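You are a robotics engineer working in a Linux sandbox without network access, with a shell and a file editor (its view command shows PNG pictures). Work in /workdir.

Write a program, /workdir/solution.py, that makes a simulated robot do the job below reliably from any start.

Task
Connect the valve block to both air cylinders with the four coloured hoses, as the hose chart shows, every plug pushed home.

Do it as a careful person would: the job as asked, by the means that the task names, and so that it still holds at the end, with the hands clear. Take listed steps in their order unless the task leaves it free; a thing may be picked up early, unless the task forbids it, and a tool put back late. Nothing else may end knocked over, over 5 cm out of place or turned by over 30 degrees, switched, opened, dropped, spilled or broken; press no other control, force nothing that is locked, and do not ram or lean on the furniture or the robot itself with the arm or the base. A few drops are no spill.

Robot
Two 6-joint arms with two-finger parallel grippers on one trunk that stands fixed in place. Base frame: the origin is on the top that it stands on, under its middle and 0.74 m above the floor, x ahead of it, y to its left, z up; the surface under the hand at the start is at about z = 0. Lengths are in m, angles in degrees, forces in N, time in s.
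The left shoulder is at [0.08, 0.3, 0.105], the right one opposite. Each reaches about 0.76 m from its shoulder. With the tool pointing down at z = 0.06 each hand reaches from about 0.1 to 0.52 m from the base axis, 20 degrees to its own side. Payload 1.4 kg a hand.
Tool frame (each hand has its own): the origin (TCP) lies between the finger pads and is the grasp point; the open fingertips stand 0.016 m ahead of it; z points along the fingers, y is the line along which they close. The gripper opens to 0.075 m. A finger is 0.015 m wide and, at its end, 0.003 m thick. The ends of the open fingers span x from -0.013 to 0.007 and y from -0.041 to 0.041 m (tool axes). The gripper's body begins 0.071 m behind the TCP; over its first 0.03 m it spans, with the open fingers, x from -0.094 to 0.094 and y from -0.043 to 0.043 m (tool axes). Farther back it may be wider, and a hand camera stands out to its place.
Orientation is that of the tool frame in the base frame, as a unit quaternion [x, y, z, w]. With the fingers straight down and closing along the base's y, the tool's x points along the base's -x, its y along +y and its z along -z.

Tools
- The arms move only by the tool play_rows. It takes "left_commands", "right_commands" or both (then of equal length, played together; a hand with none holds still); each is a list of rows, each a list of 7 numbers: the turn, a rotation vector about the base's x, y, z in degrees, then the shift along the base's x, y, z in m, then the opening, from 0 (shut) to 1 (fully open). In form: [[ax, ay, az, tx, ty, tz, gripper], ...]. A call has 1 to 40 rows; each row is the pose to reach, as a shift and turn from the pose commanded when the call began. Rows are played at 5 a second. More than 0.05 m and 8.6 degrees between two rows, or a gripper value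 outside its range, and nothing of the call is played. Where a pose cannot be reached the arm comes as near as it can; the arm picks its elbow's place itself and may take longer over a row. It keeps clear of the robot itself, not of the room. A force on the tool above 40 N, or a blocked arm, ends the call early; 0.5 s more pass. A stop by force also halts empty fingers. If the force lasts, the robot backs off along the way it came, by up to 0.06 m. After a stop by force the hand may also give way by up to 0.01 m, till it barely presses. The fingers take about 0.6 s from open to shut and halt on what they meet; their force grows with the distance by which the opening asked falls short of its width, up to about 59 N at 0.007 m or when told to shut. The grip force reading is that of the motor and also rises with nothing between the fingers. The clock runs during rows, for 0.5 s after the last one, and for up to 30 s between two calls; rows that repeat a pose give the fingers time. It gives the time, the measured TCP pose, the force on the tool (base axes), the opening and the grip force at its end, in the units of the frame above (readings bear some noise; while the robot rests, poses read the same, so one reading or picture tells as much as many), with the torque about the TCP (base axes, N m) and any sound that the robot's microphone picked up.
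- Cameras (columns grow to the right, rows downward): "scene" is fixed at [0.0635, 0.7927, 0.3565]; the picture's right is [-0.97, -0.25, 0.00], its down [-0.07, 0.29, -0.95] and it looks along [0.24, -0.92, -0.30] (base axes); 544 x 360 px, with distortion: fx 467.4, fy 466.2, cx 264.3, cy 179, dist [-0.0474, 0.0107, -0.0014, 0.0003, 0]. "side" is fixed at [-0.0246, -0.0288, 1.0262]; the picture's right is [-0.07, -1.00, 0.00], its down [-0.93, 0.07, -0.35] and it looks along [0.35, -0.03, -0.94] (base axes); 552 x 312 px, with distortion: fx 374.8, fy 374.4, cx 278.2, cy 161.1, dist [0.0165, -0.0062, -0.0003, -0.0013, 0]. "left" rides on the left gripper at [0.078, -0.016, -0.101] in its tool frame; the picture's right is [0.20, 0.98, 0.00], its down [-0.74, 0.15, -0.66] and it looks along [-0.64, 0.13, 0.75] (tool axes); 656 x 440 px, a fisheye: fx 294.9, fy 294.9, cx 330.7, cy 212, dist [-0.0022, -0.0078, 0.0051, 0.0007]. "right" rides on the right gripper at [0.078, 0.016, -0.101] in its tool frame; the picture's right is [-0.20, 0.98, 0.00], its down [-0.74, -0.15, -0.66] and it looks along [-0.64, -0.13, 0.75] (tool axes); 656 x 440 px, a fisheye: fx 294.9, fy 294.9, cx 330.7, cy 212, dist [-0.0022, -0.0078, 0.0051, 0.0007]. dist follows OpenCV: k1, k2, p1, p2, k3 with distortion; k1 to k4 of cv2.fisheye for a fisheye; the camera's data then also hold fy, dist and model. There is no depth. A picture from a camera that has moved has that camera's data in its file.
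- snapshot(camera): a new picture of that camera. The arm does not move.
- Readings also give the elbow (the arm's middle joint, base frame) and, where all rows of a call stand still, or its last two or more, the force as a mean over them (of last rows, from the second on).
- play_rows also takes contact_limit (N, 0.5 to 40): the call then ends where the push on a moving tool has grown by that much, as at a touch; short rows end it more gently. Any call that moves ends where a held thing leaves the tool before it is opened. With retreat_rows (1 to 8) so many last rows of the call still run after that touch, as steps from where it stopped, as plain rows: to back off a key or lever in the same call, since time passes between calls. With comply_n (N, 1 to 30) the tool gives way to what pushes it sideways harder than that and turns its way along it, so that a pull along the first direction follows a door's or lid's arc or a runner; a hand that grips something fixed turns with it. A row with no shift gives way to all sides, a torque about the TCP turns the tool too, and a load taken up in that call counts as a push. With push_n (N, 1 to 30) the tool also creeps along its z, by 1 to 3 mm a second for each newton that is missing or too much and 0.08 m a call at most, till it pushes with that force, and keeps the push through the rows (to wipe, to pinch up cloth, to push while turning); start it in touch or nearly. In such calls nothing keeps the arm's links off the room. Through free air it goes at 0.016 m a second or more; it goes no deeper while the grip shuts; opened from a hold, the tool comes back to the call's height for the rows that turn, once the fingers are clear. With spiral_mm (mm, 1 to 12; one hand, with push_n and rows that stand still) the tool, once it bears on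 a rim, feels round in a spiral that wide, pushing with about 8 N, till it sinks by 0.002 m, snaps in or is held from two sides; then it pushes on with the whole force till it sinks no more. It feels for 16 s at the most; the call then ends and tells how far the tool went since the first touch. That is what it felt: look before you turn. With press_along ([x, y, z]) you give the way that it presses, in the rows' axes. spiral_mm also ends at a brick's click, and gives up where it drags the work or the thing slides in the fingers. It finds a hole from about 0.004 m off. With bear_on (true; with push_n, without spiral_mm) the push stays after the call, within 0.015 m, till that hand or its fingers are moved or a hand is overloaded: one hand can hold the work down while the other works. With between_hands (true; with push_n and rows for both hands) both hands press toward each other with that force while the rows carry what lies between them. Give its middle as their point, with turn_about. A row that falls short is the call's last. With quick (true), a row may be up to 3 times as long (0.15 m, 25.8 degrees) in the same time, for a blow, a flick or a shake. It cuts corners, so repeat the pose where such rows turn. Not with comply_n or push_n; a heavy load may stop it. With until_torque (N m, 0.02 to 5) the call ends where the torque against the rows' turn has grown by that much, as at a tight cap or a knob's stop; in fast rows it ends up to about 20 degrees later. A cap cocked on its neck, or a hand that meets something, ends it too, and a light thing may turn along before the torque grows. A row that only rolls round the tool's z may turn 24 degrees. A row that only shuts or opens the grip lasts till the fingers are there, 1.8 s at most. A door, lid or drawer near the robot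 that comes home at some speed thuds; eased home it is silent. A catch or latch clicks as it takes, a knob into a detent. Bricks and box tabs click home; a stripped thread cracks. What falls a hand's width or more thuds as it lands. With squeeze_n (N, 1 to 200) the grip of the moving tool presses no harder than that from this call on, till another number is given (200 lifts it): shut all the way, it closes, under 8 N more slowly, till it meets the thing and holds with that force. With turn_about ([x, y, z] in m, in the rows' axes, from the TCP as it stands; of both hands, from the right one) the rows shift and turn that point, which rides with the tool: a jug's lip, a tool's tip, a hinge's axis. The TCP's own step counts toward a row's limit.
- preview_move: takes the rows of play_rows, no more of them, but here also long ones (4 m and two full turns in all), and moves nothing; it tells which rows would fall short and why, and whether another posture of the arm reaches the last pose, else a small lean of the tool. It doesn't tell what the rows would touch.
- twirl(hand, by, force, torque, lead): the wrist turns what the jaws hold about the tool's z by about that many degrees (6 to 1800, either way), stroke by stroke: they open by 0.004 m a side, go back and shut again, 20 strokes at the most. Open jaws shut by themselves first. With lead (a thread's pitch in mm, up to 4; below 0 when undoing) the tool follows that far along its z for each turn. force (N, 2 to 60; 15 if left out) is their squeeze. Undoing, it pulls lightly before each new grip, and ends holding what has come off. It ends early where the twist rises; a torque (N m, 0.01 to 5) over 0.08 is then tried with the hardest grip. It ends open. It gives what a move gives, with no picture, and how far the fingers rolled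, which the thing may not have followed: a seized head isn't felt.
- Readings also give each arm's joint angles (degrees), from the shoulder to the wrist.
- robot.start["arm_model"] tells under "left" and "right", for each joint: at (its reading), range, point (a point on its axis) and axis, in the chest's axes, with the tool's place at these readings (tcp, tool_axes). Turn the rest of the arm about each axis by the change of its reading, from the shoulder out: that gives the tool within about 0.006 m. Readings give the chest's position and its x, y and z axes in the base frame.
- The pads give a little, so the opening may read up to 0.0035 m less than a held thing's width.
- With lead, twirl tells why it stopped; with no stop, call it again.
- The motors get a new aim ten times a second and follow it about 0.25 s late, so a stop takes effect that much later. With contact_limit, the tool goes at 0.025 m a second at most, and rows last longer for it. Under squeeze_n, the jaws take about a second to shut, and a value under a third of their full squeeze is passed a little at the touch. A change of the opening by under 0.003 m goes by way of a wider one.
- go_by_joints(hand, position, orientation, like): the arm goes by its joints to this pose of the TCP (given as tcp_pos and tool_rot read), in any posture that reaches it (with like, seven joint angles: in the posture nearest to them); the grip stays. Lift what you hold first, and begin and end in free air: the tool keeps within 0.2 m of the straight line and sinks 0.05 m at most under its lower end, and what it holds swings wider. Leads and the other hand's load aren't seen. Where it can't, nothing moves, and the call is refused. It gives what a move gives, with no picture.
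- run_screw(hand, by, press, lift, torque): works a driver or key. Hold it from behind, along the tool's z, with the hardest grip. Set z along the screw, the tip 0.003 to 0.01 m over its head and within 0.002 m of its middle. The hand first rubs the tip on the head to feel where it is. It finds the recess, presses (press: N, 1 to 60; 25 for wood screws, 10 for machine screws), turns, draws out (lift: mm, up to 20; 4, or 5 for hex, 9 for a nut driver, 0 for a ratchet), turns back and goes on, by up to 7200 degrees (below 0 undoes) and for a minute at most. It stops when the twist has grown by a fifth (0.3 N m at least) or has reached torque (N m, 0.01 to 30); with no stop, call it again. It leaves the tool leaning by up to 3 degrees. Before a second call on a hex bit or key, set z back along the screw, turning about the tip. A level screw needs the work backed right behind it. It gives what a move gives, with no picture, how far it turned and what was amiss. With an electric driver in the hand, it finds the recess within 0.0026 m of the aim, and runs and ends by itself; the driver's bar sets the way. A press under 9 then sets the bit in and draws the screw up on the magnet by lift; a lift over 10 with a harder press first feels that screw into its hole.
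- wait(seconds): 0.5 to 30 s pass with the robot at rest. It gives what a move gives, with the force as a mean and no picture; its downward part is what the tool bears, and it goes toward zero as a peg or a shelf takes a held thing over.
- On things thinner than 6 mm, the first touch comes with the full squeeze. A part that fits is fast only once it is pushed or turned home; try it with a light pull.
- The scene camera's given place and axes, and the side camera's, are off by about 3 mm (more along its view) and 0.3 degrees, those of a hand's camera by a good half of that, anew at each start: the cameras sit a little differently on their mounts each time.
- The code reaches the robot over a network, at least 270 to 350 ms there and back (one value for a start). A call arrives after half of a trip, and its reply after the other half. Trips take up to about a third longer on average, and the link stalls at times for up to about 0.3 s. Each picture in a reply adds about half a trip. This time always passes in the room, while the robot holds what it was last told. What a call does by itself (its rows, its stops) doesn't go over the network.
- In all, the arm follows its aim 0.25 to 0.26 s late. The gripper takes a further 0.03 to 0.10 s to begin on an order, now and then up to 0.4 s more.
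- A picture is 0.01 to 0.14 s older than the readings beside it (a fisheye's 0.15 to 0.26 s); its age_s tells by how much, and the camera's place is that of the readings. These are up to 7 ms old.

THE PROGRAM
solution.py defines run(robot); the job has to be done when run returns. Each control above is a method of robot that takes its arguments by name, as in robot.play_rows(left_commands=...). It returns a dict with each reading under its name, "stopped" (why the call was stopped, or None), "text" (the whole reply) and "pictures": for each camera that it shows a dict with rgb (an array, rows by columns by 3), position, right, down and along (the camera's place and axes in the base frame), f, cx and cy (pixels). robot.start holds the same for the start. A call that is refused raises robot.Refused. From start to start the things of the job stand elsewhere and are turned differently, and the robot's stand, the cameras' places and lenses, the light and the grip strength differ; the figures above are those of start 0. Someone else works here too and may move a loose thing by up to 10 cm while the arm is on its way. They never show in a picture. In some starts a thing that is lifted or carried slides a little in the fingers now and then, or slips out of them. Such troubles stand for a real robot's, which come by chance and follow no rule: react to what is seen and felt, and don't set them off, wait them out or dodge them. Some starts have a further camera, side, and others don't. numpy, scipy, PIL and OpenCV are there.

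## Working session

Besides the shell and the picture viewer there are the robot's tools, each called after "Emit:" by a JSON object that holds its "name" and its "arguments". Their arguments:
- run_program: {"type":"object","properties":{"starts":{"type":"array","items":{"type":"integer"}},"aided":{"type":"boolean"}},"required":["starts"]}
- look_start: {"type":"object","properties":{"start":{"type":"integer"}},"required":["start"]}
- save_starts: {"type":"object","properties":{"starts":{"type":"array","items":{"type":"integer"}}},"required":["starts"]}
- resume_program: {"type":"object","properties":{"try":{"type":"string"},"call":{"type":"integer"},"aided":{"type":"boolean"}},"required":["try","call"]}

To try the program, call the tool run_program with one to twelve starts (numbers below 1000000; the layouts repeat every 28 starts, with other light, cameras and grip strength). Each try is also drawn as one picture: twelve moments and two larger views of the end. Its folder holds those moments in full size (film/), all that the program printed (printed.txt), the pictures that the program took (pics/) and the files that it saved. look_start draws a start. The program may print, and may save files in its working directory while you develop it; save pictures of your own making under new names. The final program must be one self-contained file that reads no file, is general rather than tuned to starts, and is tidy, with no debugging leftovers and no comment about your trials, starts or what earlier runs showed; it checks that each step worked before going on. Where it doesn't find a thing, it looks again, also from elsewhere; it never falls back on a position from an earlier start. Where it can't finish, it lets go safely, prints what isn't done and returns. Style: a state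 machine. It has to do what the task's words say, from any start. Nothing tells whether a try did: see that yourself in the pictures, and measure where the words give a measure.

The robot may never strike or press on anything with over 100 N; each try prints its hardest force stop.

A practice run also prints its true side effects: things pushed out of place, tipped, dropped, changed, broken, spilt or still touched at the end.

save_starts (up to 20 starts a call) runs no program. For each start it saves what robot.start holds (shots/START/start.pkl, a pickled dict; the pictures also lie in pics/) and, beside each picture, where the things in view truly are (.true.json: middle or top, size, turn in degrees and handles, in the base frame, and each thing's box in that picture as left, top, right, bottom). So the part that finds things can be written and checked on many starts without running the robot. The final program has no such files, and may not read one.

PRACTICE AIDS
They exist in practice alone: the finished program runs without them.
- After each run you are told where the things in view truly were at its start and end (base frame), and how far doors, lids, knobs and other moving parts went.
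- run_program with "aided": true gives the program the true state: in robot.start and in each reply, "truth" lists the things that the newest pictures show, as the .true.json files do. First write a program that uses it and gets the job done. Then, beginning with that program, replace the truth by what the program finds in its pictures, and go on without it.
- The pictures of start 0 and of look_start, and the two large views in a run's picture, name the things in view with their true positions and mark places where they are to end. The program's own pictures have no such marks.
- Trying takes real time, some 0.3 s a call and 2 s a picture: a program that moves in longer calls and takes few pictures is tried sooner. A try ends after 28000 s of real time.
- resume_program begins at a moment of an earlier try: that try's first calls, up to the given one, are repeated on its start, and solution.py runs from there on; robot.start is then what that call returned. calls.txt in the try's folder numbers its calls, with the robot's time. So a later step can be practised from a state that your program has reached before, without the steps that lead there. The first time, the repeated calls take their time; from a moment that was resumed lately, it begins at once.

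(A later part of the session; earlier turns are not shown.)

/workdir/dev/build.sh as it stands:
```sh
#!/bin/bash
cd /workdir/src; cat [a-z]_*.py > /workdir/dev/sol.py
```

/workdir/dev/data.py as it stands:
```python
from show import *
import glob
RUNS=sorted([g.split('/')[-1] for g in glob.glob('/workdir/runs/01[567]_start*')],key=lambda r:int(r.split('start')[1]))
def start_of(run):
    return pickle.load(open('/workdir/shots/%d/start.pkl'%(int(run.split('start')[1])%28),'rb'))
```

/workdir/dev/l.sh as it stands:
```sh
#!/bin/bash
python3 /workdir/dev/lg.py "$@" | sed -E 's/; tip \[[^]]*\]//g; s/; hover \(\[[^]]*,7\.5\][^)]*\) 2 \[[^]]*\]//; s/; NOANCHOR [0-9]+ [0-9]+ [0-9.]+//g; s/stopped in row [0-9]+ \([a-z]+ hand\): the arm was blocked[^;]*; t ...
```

View /workdir/dev/z.png

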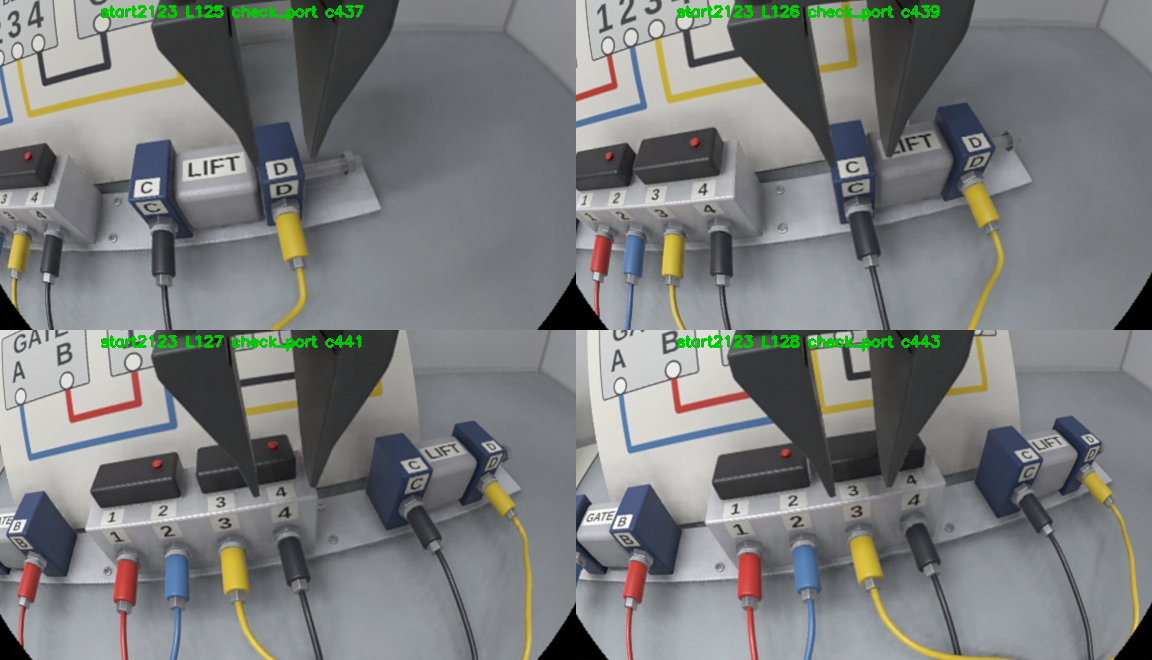

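Emit:
{"name": "run_program", "arguments": {"starts": [2106,2139,2100,2102,2107,2109,2113,2114,2118,2119,2120,2127], "aided": true}}

```text
start 2106: the program ran to its end; ended at 1133 s after 466 calls; force stops 0; side effects: none; picture: runs/039_start2106/film.png
truly, at the start (base frame, m): yellow air hose middle [0.243, 0.146, 0.003]; yellow hose plug middle [0.357, 0.159, 0.008], turned -104.0 degrees; yellow hose plug middle [0.333, 0.082, 0.008], turned -102.0 degrees; blue air hose middle [0.219, 0.08, 0.004]; blue hose plug middle [0.325, 0.119, 0.007], turned -90.0 degrees; blue hose plug middle [0.325, 0.039, 0.007], turned -90.0 degrees; black air hose middle [0.242, -0.035, 0.003]; black hose plug middle [0.354, -0.04, 0.008], turned -113.0 degrees; black hose plug middle [0.323, -0.113, 0.008], turned -113.0 degrees; red air hose middle [0.233, -0.225, 0.003]; red hose plug middle [0.327, -0.163, 0.008], turned -77.0 degrees; red hose plug middle [0.345, -0.241, 0.008], turned -77.0 degrees; small yellow cylinder middle [0.31, 0.385, 0.035], turned -83.0 degrees; small yellow cylinder middle [0.385, 0.475, 0.035], turned -88.0 degrees; small yellow cylinder middle [0.215, 0.385, 0.035], turned -96.0 degrees; small yellow cylinder middle [0.29, 0.475, 0.035], turned -93.0 degrees
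truly, at the end (base frame, m): yellow air hose middle [0.305, -0.11, 0.023]; yellow hose plug middle [0.398, -0.008, 0.036], turned -90.0 degrees; yellow hose plug middle [0.398, -0.215, 0.036], turned -90.0 degrees; blue air hose middle [0.307, 0.131, 0.018]; blue hose plug middle [0.398, 0.235, 0.036], turned -90.0 degrees; blue hose plug middle [0.398, 0.028, 0.036], turned -90.0 degrees; black air hose middle [0.295, -0.09, 0.017]; black hose plug middle [0.398, -0.044, 0.036], turned -90.0 degrees; black hose plug middle [0.398, -0.135, 0.036], turned -90.0 degrees; red air hose middle [0.295, 0.11, 0.018]; red hose plug middle [0.398, 0.155, 0.036], turned -90.0 degrees; red hose plug middle [0.398, 0.064, 0.036], turned -90.0 degrees; small yellow cylinder middle [0.215, 0.385, 0.035], turned -96.0 degrees; small yellow cylinder middle [0.31, 0.385, 0.035], turned -83.0 degrees; small yellow cylinder middle [0.29, 0.475, 0.035], turned -93.0 degrees; small yellow cylinder middle [0.385, 0.475, 0.035], turned -88.0 degrees
1234ABCD 16

start 2139: the program ran to its end; ended at 1113 s after 453 calls; force stops 0; side effects: none; picture: runs/039_start2139/film.png
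truly, at the start (base frame, m): yellow air hose middle [0.245, 0.266, 0.003]; yellow hose plug middle [0.357, 0.279, 0.008], turned -104.0 degrees; yellow hose plug middle [0.337, 0.202, 0.008], turned -104.0 degrees; blue air hose middle [0.187, 0.062, 0.005]; blue hose plug middle [0.293, 0.102, 0.007], turned -90.0 degrees; blue hose plug middle [0.293, 0.022, 0.007], turned -91.0 degrees; black air hose middle [0.262, 0.018, 0.003]; black hose plug middle [0.368, 0.056, 0.008], turned -91.0 degrees; black hose plug middle [0.367, -0.024, 0.008], turned -91.0 degrees; red air hose middle [0.244, -0.116, 0.003]; red hose plug middle [0.347, -0.069, 0.008], turned -87.0 degrees; red hose plug middle [0.352, -0.149, 0.008], turned -87.0 degrees; small yellow cylinder middle [0.31, 0.385, 0.035], turned -83.0 degrees; small yellow cylinder middle [0.385, 0.475, 0.035], turned -88.0 degrees; small yellow cylinder middle [0.215, 0.385, 0.035], turned -96.0 degrees; small yellow cylinder middle [0.29, 0.475, 0.035], turned -93.0 degrees
truly, at the end (base frame, m): yellow air hose middle [0.305, -0.11, 0.023]; yellow hose plug middle [0.398, -0.008, 0.036], turned -90.0 degrees; yellow hose plug middle [0.398, -0.215, 0.036], turned -90.0 degrees; blue air hose middle [0.307, 0.132, 0.017]; blue hose plug middle [0.398, 0.235, 0.036], turned -90.0 degrees; blue hose plug middle [0.398, 0.028, 0.036], turned -90.0 degrees; black air hose middle [0.294, -0.09, 0.018]; black hose plug middle [0.397, -0.044, 0.036], turned -90.0 degrees; black hose plug middle [0.398, -0.135, 0.036], turned -90.0 degrees; red air hose middle [0.295, 0.109, 0.018]; red hose plug middle [0.398, 0.155, 0.036], turned -90.0 degrees; red hose plug middle [0.398, 0.064, 0.036], turned -90.0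 degrees; small yellow cylinder middle [0.215, 0.385, 0.035], turned -96.0 degrees; small yellow cylinder middle [0.31, 0.385, 0.035], turned -83.0 degrees; small yellow cylinder middle [0.195, 0.475, 0.035], turned -86.0 degrees; small yellow cylinder middle [0.29, 0.475, 0.035], turned -93.0 degrees
1234ABCD 14

start 2100: the program ran to its end; ended at 989 s after 413 calls; force stops 0; side effects: none; picture: runs/039_start2100/film.png
truly, at the start (base frame, m): yellow air hose middle [0.218, 0.183, 0.003]; yellow hose plug middle [0.329, 0.164, 0.008], turned -121.0 degrees; yellow hose plug middle [0.288, 0.095, 0.008], turned -121.0 degrees; blue air hose middle [0.285, -0.012, 0.003]; blue hose plug middle [0.398, -0.003, 0.008], turned -106.0 degrees; blue hose plug middle [0.376, -0.08, 0.008], turned -106.0 degrees; black air hose middle [0.304, -0.148, 0.003]; black hose plug middle [0.414, -0.12, 0.008], turned -97.0 degrees; black hose plug middle [0.405, -0.199, 0.008], turned -97.0 degrees; red air hose middle [0.191, -0.303, 0.003]; red hose plug middle [0.281, -0.235, 0.008], turned -74.0 degrees; red hose plug middle [0.303, -0.312, 0.008], turned -74.0 degrees; small yellow cylinder middle [0.36, 0.285, 0.035], turned -83.0 degrees; small yellow cylinder middle [0.435, 0.375, 0.035], turned -88.0 degrees; small yellow cylinder middle [0.34, 0.375, 0.035], turned -93.0 degrees; small yellow cylinder middle [0.265, 0.285, 0.035], turned -96.0 degrees
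truly, at the end (base frame, m): yellow air hose middle [0.355, -0.211, 0.023]; yellow hose plug middle [0.448, -0.108, 0.036], turned -90.0 degrees; yellow hose plug middle [0.447, -0.315, 0.036], turned -90.0 degrees; blue air hose middle [0.357, 0.031, 0.018]; blue hose plug middle [0.448, 0.135, 0.036], turned -90.0 degrees; blue hose plug middle [0.448, -0.072, 0.036], turned -90.0 degrees; black air hose middle [0.345, -0.189, 0.017]; black hose plug middle [0.448, -0.144, 0.036], turned -90.0 degrees; black hose plug middle [0.448, -0.235, 0.036], turned -90.0 degrees; red air hose middle [0.345, 0.011, 0.018]; red hose plug middle [0.448, 0.055, 0.036], turned -90.0 degrees; red hose plug middle [0.448, -0.036, 0.036], turned -90.0 degrees; small yellow cylinder middle [0.245, 0.375, 0.035], turned -86.0 degrees; small yellow cylinder middle [0.265, 0.285, 0.035], turned -96.0 degrees; small yellow cylinder middle [0.34, 0.375, 0.035], turned -93.0 degrees; small yellow cylinder middle [0.36, 0.285, 0.035], turned -83.0 degrees
1234ABCD 13

start 2102: the simulator could not run this start; take another

start 2107: the program ran to its end; ended at 1265 s after 515 calls; force stops 1, the hardest at 40 N; side effects: none; picture: runs/039_start2107/film.png
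truly, at the start (base frame, m): yellow air hose middle [0.195, 0.244, 0.003]; yellow hose plug middle [0.304, 0.275, 0.008], turned -95.0 degrees; yellow hose plug middle [0.296, 0.195, 0.008], turned -95.0 degrees; blue air hose middle [0.204, 0.082, 0.003]; blue hose plug middle [0.307, 0.128, 0.008], turned -87.0 degrees; blue hose plug middle [0.312, 0.048, 0.008], turned -87.0 degrees; black air hose middle [0.219, -0.014, 0.003]; black hose plug middle [0.332, -0.012, 0.008], turned -110.0 degrees; black hose plug middle [0.305, -0.087, 0.008], turned -110.0 degrees; red air hose middle [0.248, -0.249, 0.003]; red hose plug middle [0.351, -0.204, 0.008], turned -87.0 degrees; red hose plug middle [0.355, -0.283, 0.008], turned -87.0 degrees; small yellow cylinder middle [0.31, 0.385, 0.035], turned -83.0 degrees; small yellow cylinder middle [0.385, 0.475, 0.035], turned -88.0 degrees; small yellow cylinder middle [0.215, 0.385, 0.035], turned -96.0 degrees; small yellow cylinder middle [0.29, 0.475, 0.035], turned -93.0 degrees
truly, at the end (base frame, m): yellow air hose middle [0.308, -0.105, 0.023]; yellow hose plug middle [0.398, -0.008, 0.036], turned -90.0 degrees; yellow hose plug middle [0.398, -0.215, 0.036], turned -90.0 degrees; blue air hose middle [0.307, 0.131, 0.018]; blue hose plug middle [0.398, 0.235, 0.036], turned -90.0 degrees; blue hose plug middle [0.398, 0.028, 0.036], turned -90.0 degrees; black air hose middle [0.295, -0.091, 0.017]; black hose plug middle [0.398, -0.044, 0.036], turned -90.0 degrees; black hose plug middle [0.398, -0.135, 0.036], turned -90.0 degrees; red air hose middle [0.295, 0.112, 0.018]; red hose plug middle [0.398, 0.155, 0.036], turned -90.0 degrees; red hose plug middle [0.398, 0.064, 0.036], turned -91.0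 degrees; small yellow cylinder middle [0.215, 0.385, 0.035], turned -96.0 degrees; small yellow cylinder middle [0.31, 0.385, 0.035], turned -83.0 degrees; small yellow cylinder middle [0.195, 0.475, 0.035], turned -86.0 degrees; small yellow cylinder middle [0.29, 0.475, 0.035], turned -93.0 degrees
1234ABCD 18

start 2109: the program ran to its end; ended at 980 s after 419 calls; force stops 0; side effects: none; picture: runs/039_start2109/film.png
truly, at the start (base frame, m): yellow air hose middle [0.212, 0.24, 0.003]; yellow hose plug middle [0.315, 0.284, 0.008], turned -88.0 degrees; yellow hose plug middle [0.318, 0.204, 0.008], turned -88.0 degrees; blue air hose middle [0.186, 0.072, 0.003]; blue hose plug middle [0.274, 0.142, 0.008], turned -72.0 degrees; blue hose plug middle [0.299, 0.066, 0.008], turned -72.0 degrees; black air hose middle [0.218, -0.03, 0.003]; black hose plug middle [0.32, 0.018, 0.008], turned -86.0 degrees; black hose plug middle [0.326, -0.062, 0.008], turned -86.0 degrees; red air hose middle [0.252, -0.172, 0.003]; red hose plug middle [0.361, -0.198, 0.008], turned -124.0 degrees; red hose plug middle [0.316, -0.264, 0.008], turned -124.0 degrees; small yellow cylinder middle [0.31, 0.385, 0.035], turned -83.0 degrees; small yellow cylinder middle [0.385, 0.475, 0.035], turned -88.0 degrees; small yellow cylinder middle [0.215, 0.385, 0.035], turned -96.0 degrees; small yellow cylinder middle [0.29, 0.475, 0.035], turned -93.0 degrees
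truly, at the end (base frame, m): yellow air hose middle [0.305, -0.111, 0.023]; yellow hose plug middle [0.398, -0.008, 0.036], turned -90.0 degrees; yellow hose plug middle [0.398, -0.215, 0.036], turned -90.0 degrees; blue air hose middle [0.307, 0.132, 0.018]; blue hose plug middle [0.398, 0.235, 0.036], turned -90.0 degrees; blue hose plug middle [0.398, 0.028, 0.036], turned -90.0 degrees; black air hose middle [0.295, -0.091, 0.017]; black hose plug middle [0.398, -0.044, 0.036], turned -90.0 degrees; black hose plug middle [0.398, -0.135, 0.036], turned -90.0 degrees; red air hose middle [0.295, 0.111, 0.018]; red hose plug middle [0.398, 0.155, 0.036], turned -90.0 degrees; red hose plug middle [0.398, 0.064, 0.036], turned -90.0 degrees; small yellow cylinder middle [0.215, 0.385, 0.035], turned -96.0 degrees; small yellow cylinder middle [0.31, 0.385, 0.035], turned -83.0 degrees; small yellow cylinder middle [0.195, 0.475, 0.035], turned -86.0 degrees; small yellow cylinder middle [0.29, 0.475, 0.035], turned -93.0 degrees
1234ABCD 14

start 2113: the program ran to its end; ended at 1269 s after 475 calls; force stops 0; side effects: none; picture: runs/039_start2113/film.png
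truly, at the start (base frame, m): yellow air hose middle [0.248, 0.23, 0.003]; yellow hose plug middle [0.321, 0.316, 0.008], turned -61.0 degrees; yellow hose plug middle [0.36, 0.246, 0.008], turned -61.0 degrees; blue air hose middle [0.235, 0.074, 0.003]; blue hose plug middle [0.319, 0.15, 0.008], turned -69.0 degrees; blue hose plug middle [0.348, 0.075, 0.008], turned -69.0 degrees; black air hose middle [0.245, -0.106, 0.003]; black hose plug middle [0.333, -0.035, 0.008], turned -72.0 degrees; black hose plug middle [0.358, -0.11, 0.008], turned -71.0 degrees; red air hose middle [0.228, -0.201, 0.003]; red hose plug middle [0.337, -0.172, 0.008], turned -96.0 degrees; red hose plug middle [0.329, -0.251, 0.008], turned -96.0 degrees; small yellow cylinder middle [0.31, 0.385, 0.035], turned -83.0 degrees; small yellow cylinder middle [0.385, 0.475, 0.035], turned -88.0 degrees; small yellow cylinder middle [0.215, 0.385, 0.035], turned -96.0 degrees; small yellow cylinder middle [0.29, 0.475, 0.035], turned -93.0 degrees
truly, at the end (base frame, m): yellow air hose middle [0.305, -0.111, 0.022]; yellow hose plug middle [0.398, -0.008, 0.036], turned -90.0 degrees; yellow hose plug middle [0.398, -0.215, 0.036], turned -90.0 degrees; blue air hose middle [0.307, 0.132, 0.018]; blue hose plug middle [0.398, 0.235, 0.036], turned -90.0 degrees; blue hose plug middle [0.398, 0.028, 0.036], turned -90.0 degrees; black air hose middle [0.295, -0.089, 0.017]; black hose plug middle [0.398, -0.044, 0.036], turned -90.0 degrees; black hose plug middle [0.398, -0.135, 0.036], turned -90.0 degrees; red air hose middle [0.295, 0.103, 0.021]; red hose plug middle [0.398, 0.064, 0.036], turned 90.0 degrees; red hose plug middle [0.398, 0.155, 0.036], turned 90.0 degrees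; small yellow cylinder middle [0.215, 0.385, 0.035], turned -96.0 degrees; small yellow cylinder middle [0.31, 0.385, 0.035], turned -83.0 degrees; small yellow cylinder middle [0.195, 0.475, 0.035], turned -86.0 degrees; small yellow cylinder middle [0.29, 0.475, 0.035], turned -93.0 degrees
1234ABCD 15

start 2114: the program ran to its end; ended at 1276 s after 496 calls; force stops 0; side effects: none; picture: runs/039_start2114/film.png
truly, at the start (base frame, m): yellow air hose middle [0.224, 0.133, 0.003]; yellow hose plug middle [0.337, 0.137, 0.008], turned -109.0 degrees; yellow hose plug middle [0.311, 0.062, 0.008], turned -109.0 degrees; blue air hose middle [0.221, 0.002, 0.003]; blue hose plug middle [0.333, 0.015, 0.008], turned -104.0 degrees; blue hose plug middle [0.313, -0.063, 0.008], turned -104.0 degrees; black air hose middle [0.293, -0.187, 0.003]; black hose plug middle [0.38, -0.115, 0.008], turned -71.0 degrees; black hose plug middle [0.406, -0.191, 0.008], turned -71.0 degrees; red air hose middle [0.202, -0.329, 0.003]; red hose plug middle [0.295, -0.265, 0.008], turned -76.0 degrees; red hose plug middle [0.313, -0.343, 0.008], turned -76.0 degrees; small yellow cylinder middle [0.36, 0.285, 0.035], turned -83.0 degrees; small yellow cylinder middle [0.435, 0.375, 0.035], turned -88.0 degrees; small yellow cylinder middle [0.34, 0.375, 0.035], turned -93.0 degrees; small yellow cylinder middle [0.265, 0.285, 0.035], turned -96.0 degrees
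truly, at the end (base frame, m): yellow air hose middle [0.356, -0.208, 0.022]; yellow hose plug middle [0.448, -0.108, 0.036], turned -90.0 degrees; yellow hose plug middle [0.448, -0.315, 0.036], turned -90.0 degrees; blue air hose middle [0.357, 0.031, 0.018]; blue hose plug middle [0.448, 0.135, 0.036], turned -90.0 degrees; blue hose plug middle [0.448, -0.072, 0.036], turned -90.0 degrees; black air hose middle [0.345, -0.189, 0.017]; black hose plug middle [0.448, -0.144, 0.036], turned -90.0 degrees; black hose plug middle [0.448, -0.235, 0.036], turned -90.0 degrees; red air hose middle [0.345, 0.01, 0.018]; red hose plug middle [0.448, 0.055, 0.036], turned -90.0 degrees; red hose plug middle [0.448, -0.036, 0.036], turned -90.0 degrees; small yellow cylinder middle [0.245, 0.375, 0.035], turned -86.0 degrees; small yellow cylinder middle [0.265, 0.285, 0.035], turned -96.0 degrees; small yellow cylinder middle [0.34, 0.375, 0.035], turned -93.0 degrees; small yellow cylinder middle [0.36, 0.285, 0.035], turned -83.0 degrees
1234ABCD 16

start 2118: the program ran to its end; ended at 1033 s after 432 calls; force stops 0; side effects: none; picture: runs/039_start2118/film.png
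truly, at the start (base frame, m): yellow air hose middle [0.238, 0.254, 0.003]; yellow hose plug middle [0.351, 0.262, 0.008], turned -107.0 degrees; yellow hose plug middle [0.327, 0.186, 0.008], turned -107.0 degrees; blue air hose middle [0.24, 0.093, 0.003]; blue hose plug middle [0.348, 0.127, 0.008], turned -93.0 degrees; blue hose plug middle [0.343, 0.047, 0.008], turned -93.0 degrees; black air hose middle [0.232, -0.115, 0.003]; black hose plug middle [0.328, -0.056, 0.008], turned -79.0 degrees; black hose plug middle [0.343, -0.135, 0.008], turned -79.0 degrees; red air hose middle [0.193, -0.245, 0.003]; red hose plug middle [0.305, -0.233, 0.008], turned -105.0 degrees; red hose plug middle [0.284, -0.311, 0.008], turned -105.0 degrees; small yellow cylinder middle [0.31, 0.335, 0.035], turned -83.0 degrees; small yellow cylinder middle [0.385, 0.425, 0.035], turned -88.0 degrees; small yellow cylinder middle [0.29, 0.425, 0.035], turned -93.0 degrees; small yellow cylinder middle [0.215, 0.335, 0.035], turned -96.0 degrees
truly, at the end (base frame, m): yellow air hose middle [0.305, -0.161, 0.023]; yellow hose plug middle [0.398, -0.058, 0.036], turned -90.0 degrees; yellow hose plug middle [0.398, -0.265, 0.036], turned -90.0 degrees; blue air hose middle [0.307, 0.081, 0.018]; blue hose plug middle [0.398, 0.185, 0.036], turned -90.0 degrees; blue hose plug middle [0.398, -0.022, 0.036], turned -90.0 degrees; black air hose middle [0.294, -0.138, 0.017]; black hose plug middle [0.397, -0.094, 0.036], turned -90.0 degrees; black hose plug middle [0.398, -0.185, 0.036], turned -90.0 degrees; red air hose middle [0.295, 0.06, 0.018]; red hose plug middle [0.398, 0.105, 0.036], turned -90.0 degrees; red hose plug middle [0.398, 0.014, 0.036], turned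 -90.0 degrees; small yellow cylinder middle [0.215, 0.335, 0.035], turned -96.0 degrees; small yellow cylinder middle [0.195, 0.425, 0.035], turned -86.0 degrees; small yellow cylinder middle [0.31, 0.335, 0.035], turned -83.0 degrees; small yellow cylinder middle [0.29, 0.425, 0.035], turned -93.0 degrees
1234ABCD 15

start 2119: the program ran to its end; ended at 1234 s after 476 calls; force stops 0; side effects: none; picture: runs/039_start2119/film.png
truly, at the start (base frame, m): yellow air hose middle [0.216, 0.302, 0.003]; yellow hose plug middle [0.329, 0.298, 0.008], turned -113.0 degrees; yellow hose plug middle [0.298, 0.224, 0.008], turned -113.0 degrees; blue air hose middle [0.218, 0.071, 0.003]; blue hose plug middle [0.329, 0.094, 0.008], turned -99.0 degrees; blue hose plug middle [0.316, 0.015, 0.008], turned -99.0 degrees; black air hose middle [0.188, -0.123, 0.003]; black hose plug middle [0.27, -0.045, 0.008], turned -67.0 degrees; black hose plug middle [0.301, -0.119, 0.008], turned -67.0 degrees; red air hose middle [0.261, -0.213, 0.003]; red hose plug middle [0.37, -0.185, 0.008], turned -96.0 degrees; red hose plug middle [0.362, -0.264, 0.008], turned -96.0 degrees; small yellow cylinder middle [0.31, 0.385, 0.035], turned -83.0 degrees; small yellow cylinder middle [0.385, 0.475, 0.035], turned -88.0 degrees; small yellow cylinder middle [0.215, 0.385, 0.035], turned -96.0 degrees; small yellow cylinder middle [0.29, 0.475, 0.035], turned -93.0 degrees
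truly, at the end (base frame, m): yellow air hose middle [0.306, -0.111, 0.027]; yellow hose plug middle [0.398, -0.215, 0.036], turned 90.0 degrees; yellow hose plug middle [0.398, -0.008, 0.036], turned 90.0 degrees; blue air hose middle [0.307, 0.131, 0.018]; blue hose plug middle [0.398, 0.235, 0.036], turned -90.0 degrees; blue hose plug middle [0.398, 0.028, 0.036], turned -90.0 degrees; black air hose middle [0.295, -0.091, 0.018]; black hose plug middle [0.398, -0.044, 0.036], turned -90.0 degrees; black hose plug middle [0.398, -0.135, 0.036], turned -90.0 degrees; red air hose middle [0.295, 0.112, 0.018]; red hose plug middle [0.398, 0.155, 0.036], turned -90.0 degrees; red hose plug middle [0.398, 0.064, 0.036], turned -90.0 degrees; small yellow cylinder middle [0.215, 0.385, 0.035], turned -96.0 degrees; small yellow cylinder middle [0.31, 0.385, 0.035], turned -83.0 degrees; small yellow cylinder middle [0.195, 0.475, 0.035], turned -86.0 degrees; small yellow cylinder middle [0.29, 0.475, 0.035], turned -93.0 degrees
1234ABCD 15

start 2120: the program ran to its end; ended at 969 s after 419 calls; force stops 0; side effects: none; picture: runs/039_start2120/film.png
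truly, at the start (base frame, m): yellow air hose middle [0.162, 0.17, 0.003]; yellow hose plug middle [0.245, 0.246, 0.008], turned -69.0 degrees; yellow hose plug middle [0.274, 0.171, 0.008], turned -69.0 degrees; blue air hose middle [0.216, 0.038, 0.003]; blue hose plug middle [0.298, 0.114, 0.008], turned -68.0 degrees; blue hose plug middle [0.329, 0.04, 0.008], turned -68.0 degrees; black air hose middle [0.254, -0.098, 0.003]; black hose plug middle [0.347, -0.035, 0.008], turned -77.0 degrees; black hose plug middle [0.365, -0.113, 0.008], turned -77.0 degrees; red air hose middle [0.253, -0.267, 0.003]; red hose plug middle [0.329, -0.184, 0.008], turned -63.0 degrees; red hose plug middle [0.365, -0.255, 0.008], turned -63.0 degrees; small yellow cylinder middle [0.31, 0.385, 0.035], turned -83.0 degrees; small yellow cylinder middle [0.385, 0.475, 0.035], turned -88.0 degrees; small yellow cylinder middle [0.215, 0.385, 0.035], turned -96.0 degrees; small yellow cylinder middle [0.29, 0.475, 0.035], turned -93.0 degrees
truly, at the end (base frame, m): yellow air hose middle [0.305, -0.111, 0.023]; yellow hose plug middle [0.398, -0.008, 0.036], turned -90.0 degrees; yellow hose plug middle [0.398, -0.215, 0.036], turned -90.0 degrees; blue air hose middle [0.307, 0.131, 0.018]; blue hose plug middle [0.398, 0.235, 0.036], turned -90.0 degrees; blue hose plug middle [0.398, 0.028, 0.036], turned -90.0 degrees; black air hose middle [0.295, -0.09, 0.017]; black hose plug middle [0.398, -0.044, 0.036], turned -90.0 degrees; black hose plug middle [0.398, -0.135, 0.036], turned -90.0 degrees; red air hose middle [0.295, 0.11, 0.018]; red hose plug middle [0.398, 0.155, 0.036], turned -90.0 degrees; red hose plug middle [0.398, 0.064, 0.036], turned -90.0 degrees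; small yellow cylinder middle [0.215, 0.385, 0.035], turned -96.0 degrees; small yellow cylinder middle [0.31, 0.385, 0.035], turned -83.0 degrees; small yellow cylinder middle [0.195, 0.475, 0.035], turned -86.0 degrees; small yellow cylinder middle [0.29, 0.475, 0.035], turned -93.0 degrees
1234ABCD 14

start 2127: the program ran to its end; ended at 1231 s after 485 calls; force stops 0; side effects: none; picture: runs/039_start2127/film.png
truly, at the start (base frame, m): yellow air hose middle [0.188, 0.254, 0.003]; yellow hose plug middle [0.301, 0.259, 0.008], turned -109.0 degrees; yellow hose plug middle [0.275, 0.183, 0.008], turned -109.0 degrees; blue air hose middle [0.169, 0.079, 0.003]; blue hose plug middle [0.272, 0.125, 0.008], turned -87.0 degrees; blue hose plug middle [0.276, 0.045, 0.008], turned -87.0 degrees; black air hose middle [0.223, -0.048, 0.003]; black hose plug middle [0.331, -0.017, 0.008], turned -95.0 degrees; black hose plug middle [0.325, -0.096, 0.008], turned -95.0 degrees; red air hose middle [0.221, -0.271, 0.003]; red hose plug middle [0.298, -0.188, 0.008], turned -64.0 degrees; red hose plug middle [0.333, -0.26, 0.008], turned -64.0 degrees; small yellow cylinder middle [0.31, 0.385, 0.035], turned -83.0 degrees; small yellow cylinder middle [0.385, 0.475, 0.035], turned -88.0 degrees; small yellow cylinder middle [0.215, 0.385, 0.035], turned -96.0 degrees; small yellow cylinder middle [0.29, 0.475, 0.035], turned -93.0 degrees
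truly, at the end (base frame, m): yellow air hose middle [0.305, -0.111, 0.023]; yellow hose plug middle [0.398, -0.008, 0.036], turned -90.0 degrees; yellow hose plug middle [0.398, -0.215, 0.036], turned -90.0 degrees; blue air hose middle [0.307, 0.131, 0.018]; blue hose plug middle [0.398, 0.235, 0.036], turned -90.0 degrees; blue hose plug middle [0.398, 0.028, 0.036], turned -90.0 degrees; black air hose middle [0.295, -0.091, 0.018]; black hose plug middle [0.398, -0.044, 0.036], turned -90.0 degrees; black hose plug middle [0.398, -0.135, 0.036], turned -90.0 degrees; red air hose middle [0.295, 0.11, 0.019]; red hose plug middle [0.398, 0.155, 0.036], turned -90.0 degrees; red hose plug middle [0.398, 0.064, 0.036], turned -90.0 degrees; small yellow cylinder middle [0.215, 0.385, 0.035], turned -96.0 degrees; small yellow cylinder middle [0.31, 0.385, 0.035], turned -83.0 degrees; small yellow cylinder middle [0.195, 0.475, 0.035], turned -86.0 degrees; small yellow cylinder middle [0.29, 0.475, 0.035], turned -93.0 degrees
1234ABCD 15
```

```bash
cd /workdir; cp -r src bak/src_039; cd dev; bash build.sh; python3 final.py; wc -l final_solution.py; W=260 bash l.sh 039_start2107 | head -150
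```

```text
unused ['_', '__init__', '__matmul__', 'align', 'back_out', 'check_port', 'find_plate', 'grasp_at_port', 'hover', 'inspect', 'lay_down', 'let_go', 'lift', 'plan', 'push_home', 'read_chart', 'trace_hose']
1948 lines; long: []
1947 final_solution.py
== 039_start2107
start
right bla(-104,-95,-22|0.94) 22/6/0 -> C L5
right bla(-72,-21,24|0.78) 22/6/0 -> 4 L16; down [2.8,-0.2,0.3]
left yel(-115,190,-6|0.98) 22/6/0 -> ([-200,160],0) L24
left blu(-96,37,2|0.95) 22/6/0 -> 2 L30; free fit 0.77 0.87 [-1.2,-0.3,-0.1,-0.1,-0.2,2.0]
left blu(-98,124,31|0.62) 22/6/0 -> A L38
right red(-58,-215,-1|0.85) 22/6/0 -> ([-110,-250],0) L46; ## 172 381.6 stopped in row 1 (right hand): the force on the tool passed it; grip 21.1; EXC grasp Lost; RESYNC True [ 0.3 -0.4 0.1 -0.4 0.1 0.7]
right red(-57,-215,-2|0.84) 10/-8/0 -> ([-120,-240],0) L51
right red(-117,-240,6|0.91) 22/6/0 -> ([-110,-10],0) L57
right red(-118,-221,-42|0.85) 22/6/0 -> ([-170,-60],0) L63
left red(-122,-13,-15|0.92) 22/6/0 -> B L69
left red(-163,-43,-60|0.99) 22/6/0 -> 1 L79; free fit 0.80 0.94 [3.0,0.6,0.3,0.1,-1.8,4.6]; first fit 0.94 [-3.9,0.2,17.9] -0.2; push 14 21.6 False; push 18 23.1 False; ## 319 703.1 BLOCKED; slipped 13.6; EXC push_home Lost; RESYNC True [ 0.3 -1.2 1.7 -2.1 1.5
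left yel(-114,263,-16|0.98) 6/6/0 -> ([-160,200],0) L90
left yel(-197,147,-12|0.98) 22/6/0 -> ([-210,-90],0) L96
right yel(-212,122,44|1.00) 22/6/0 -> 3 L102; down [-0.5,0.9,2.6]
left yel(-197,-112,-78|1.00) 22/6/0 -> ([-190,-160],0) L113; down [-0.9,-0.3,2.4]; slipped 0.0; EXC lift Lost
left yel(-195,-108,-87|0.94) 10/-8/0 -> ([-250,-150],0) L119; down [-1.0,-1.3,2.8]
right yel(-240,-145,-51|0.96) 10/-8/0 -> ([-140,-230],0) L125
right yel(-138,-223,-24|0.98) 22/6/0 -> D L131; down [0.5,-2.2,0.7]
```

```bash
cd /workdir; ls; ls -d */039* 2>/dev/null | head -20; cat dev/l.sh; cat dev/v.py
```

```text
bak
dev
pics
runs
shots
solution.py
src
start0
runs/039_start2100
runs/039_start2102
runs/039_start2106
runs/039_start2107
runs/039_start2109
runs/039_start2113
runs/039_start2114
runs/039_start2118
runs/039_start2119
runs/039_start2120
runs/039_start2127
runs/039_start2139
#!/bin/bash
python3 /workdir/dev/lg.py "$@" | sed -E 's/; tip \[[^]]*\]//g; s/; hover \(\[[^]]*,7\.5\][^)]*\) 2 \[[^]]*\]//; s/; NOANCHOR [0-9]+ [0-9]+ [0-9.]+//g; s/stopped in row [0-9]+ \([a-z]+ hand\): the arm was blocked[^;]*; the co[a-z ]*/BLOCKED/g; s/ c[0-9]+ L/ L/' | cut -c1-${W:-260}
# python3 v.py run:idx,idx ...  -> z.png (upright, cropped)
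from data import *
ims=[]
for a in sys.argv[1:]:
    run,idx=a.split(':'); L=getlog(run)
    for k in map(int,idx.split(',')):
        e=L[k]; im=np.ascontiguousarray((255*(e['pic']['rgb'][:330,40:-40][::-1,::-1]/255)**0.8).astype(np.uint8))
        cv2.putText(im,'%s L%d %s c%d'%(run[4:],k%len(L),e['tag'],e['call']),(100,16),0,0.5,(0,200,0),2); ims.append(im)
grid(ims,2 if len(ims)<5 else 3,'z.png')
```

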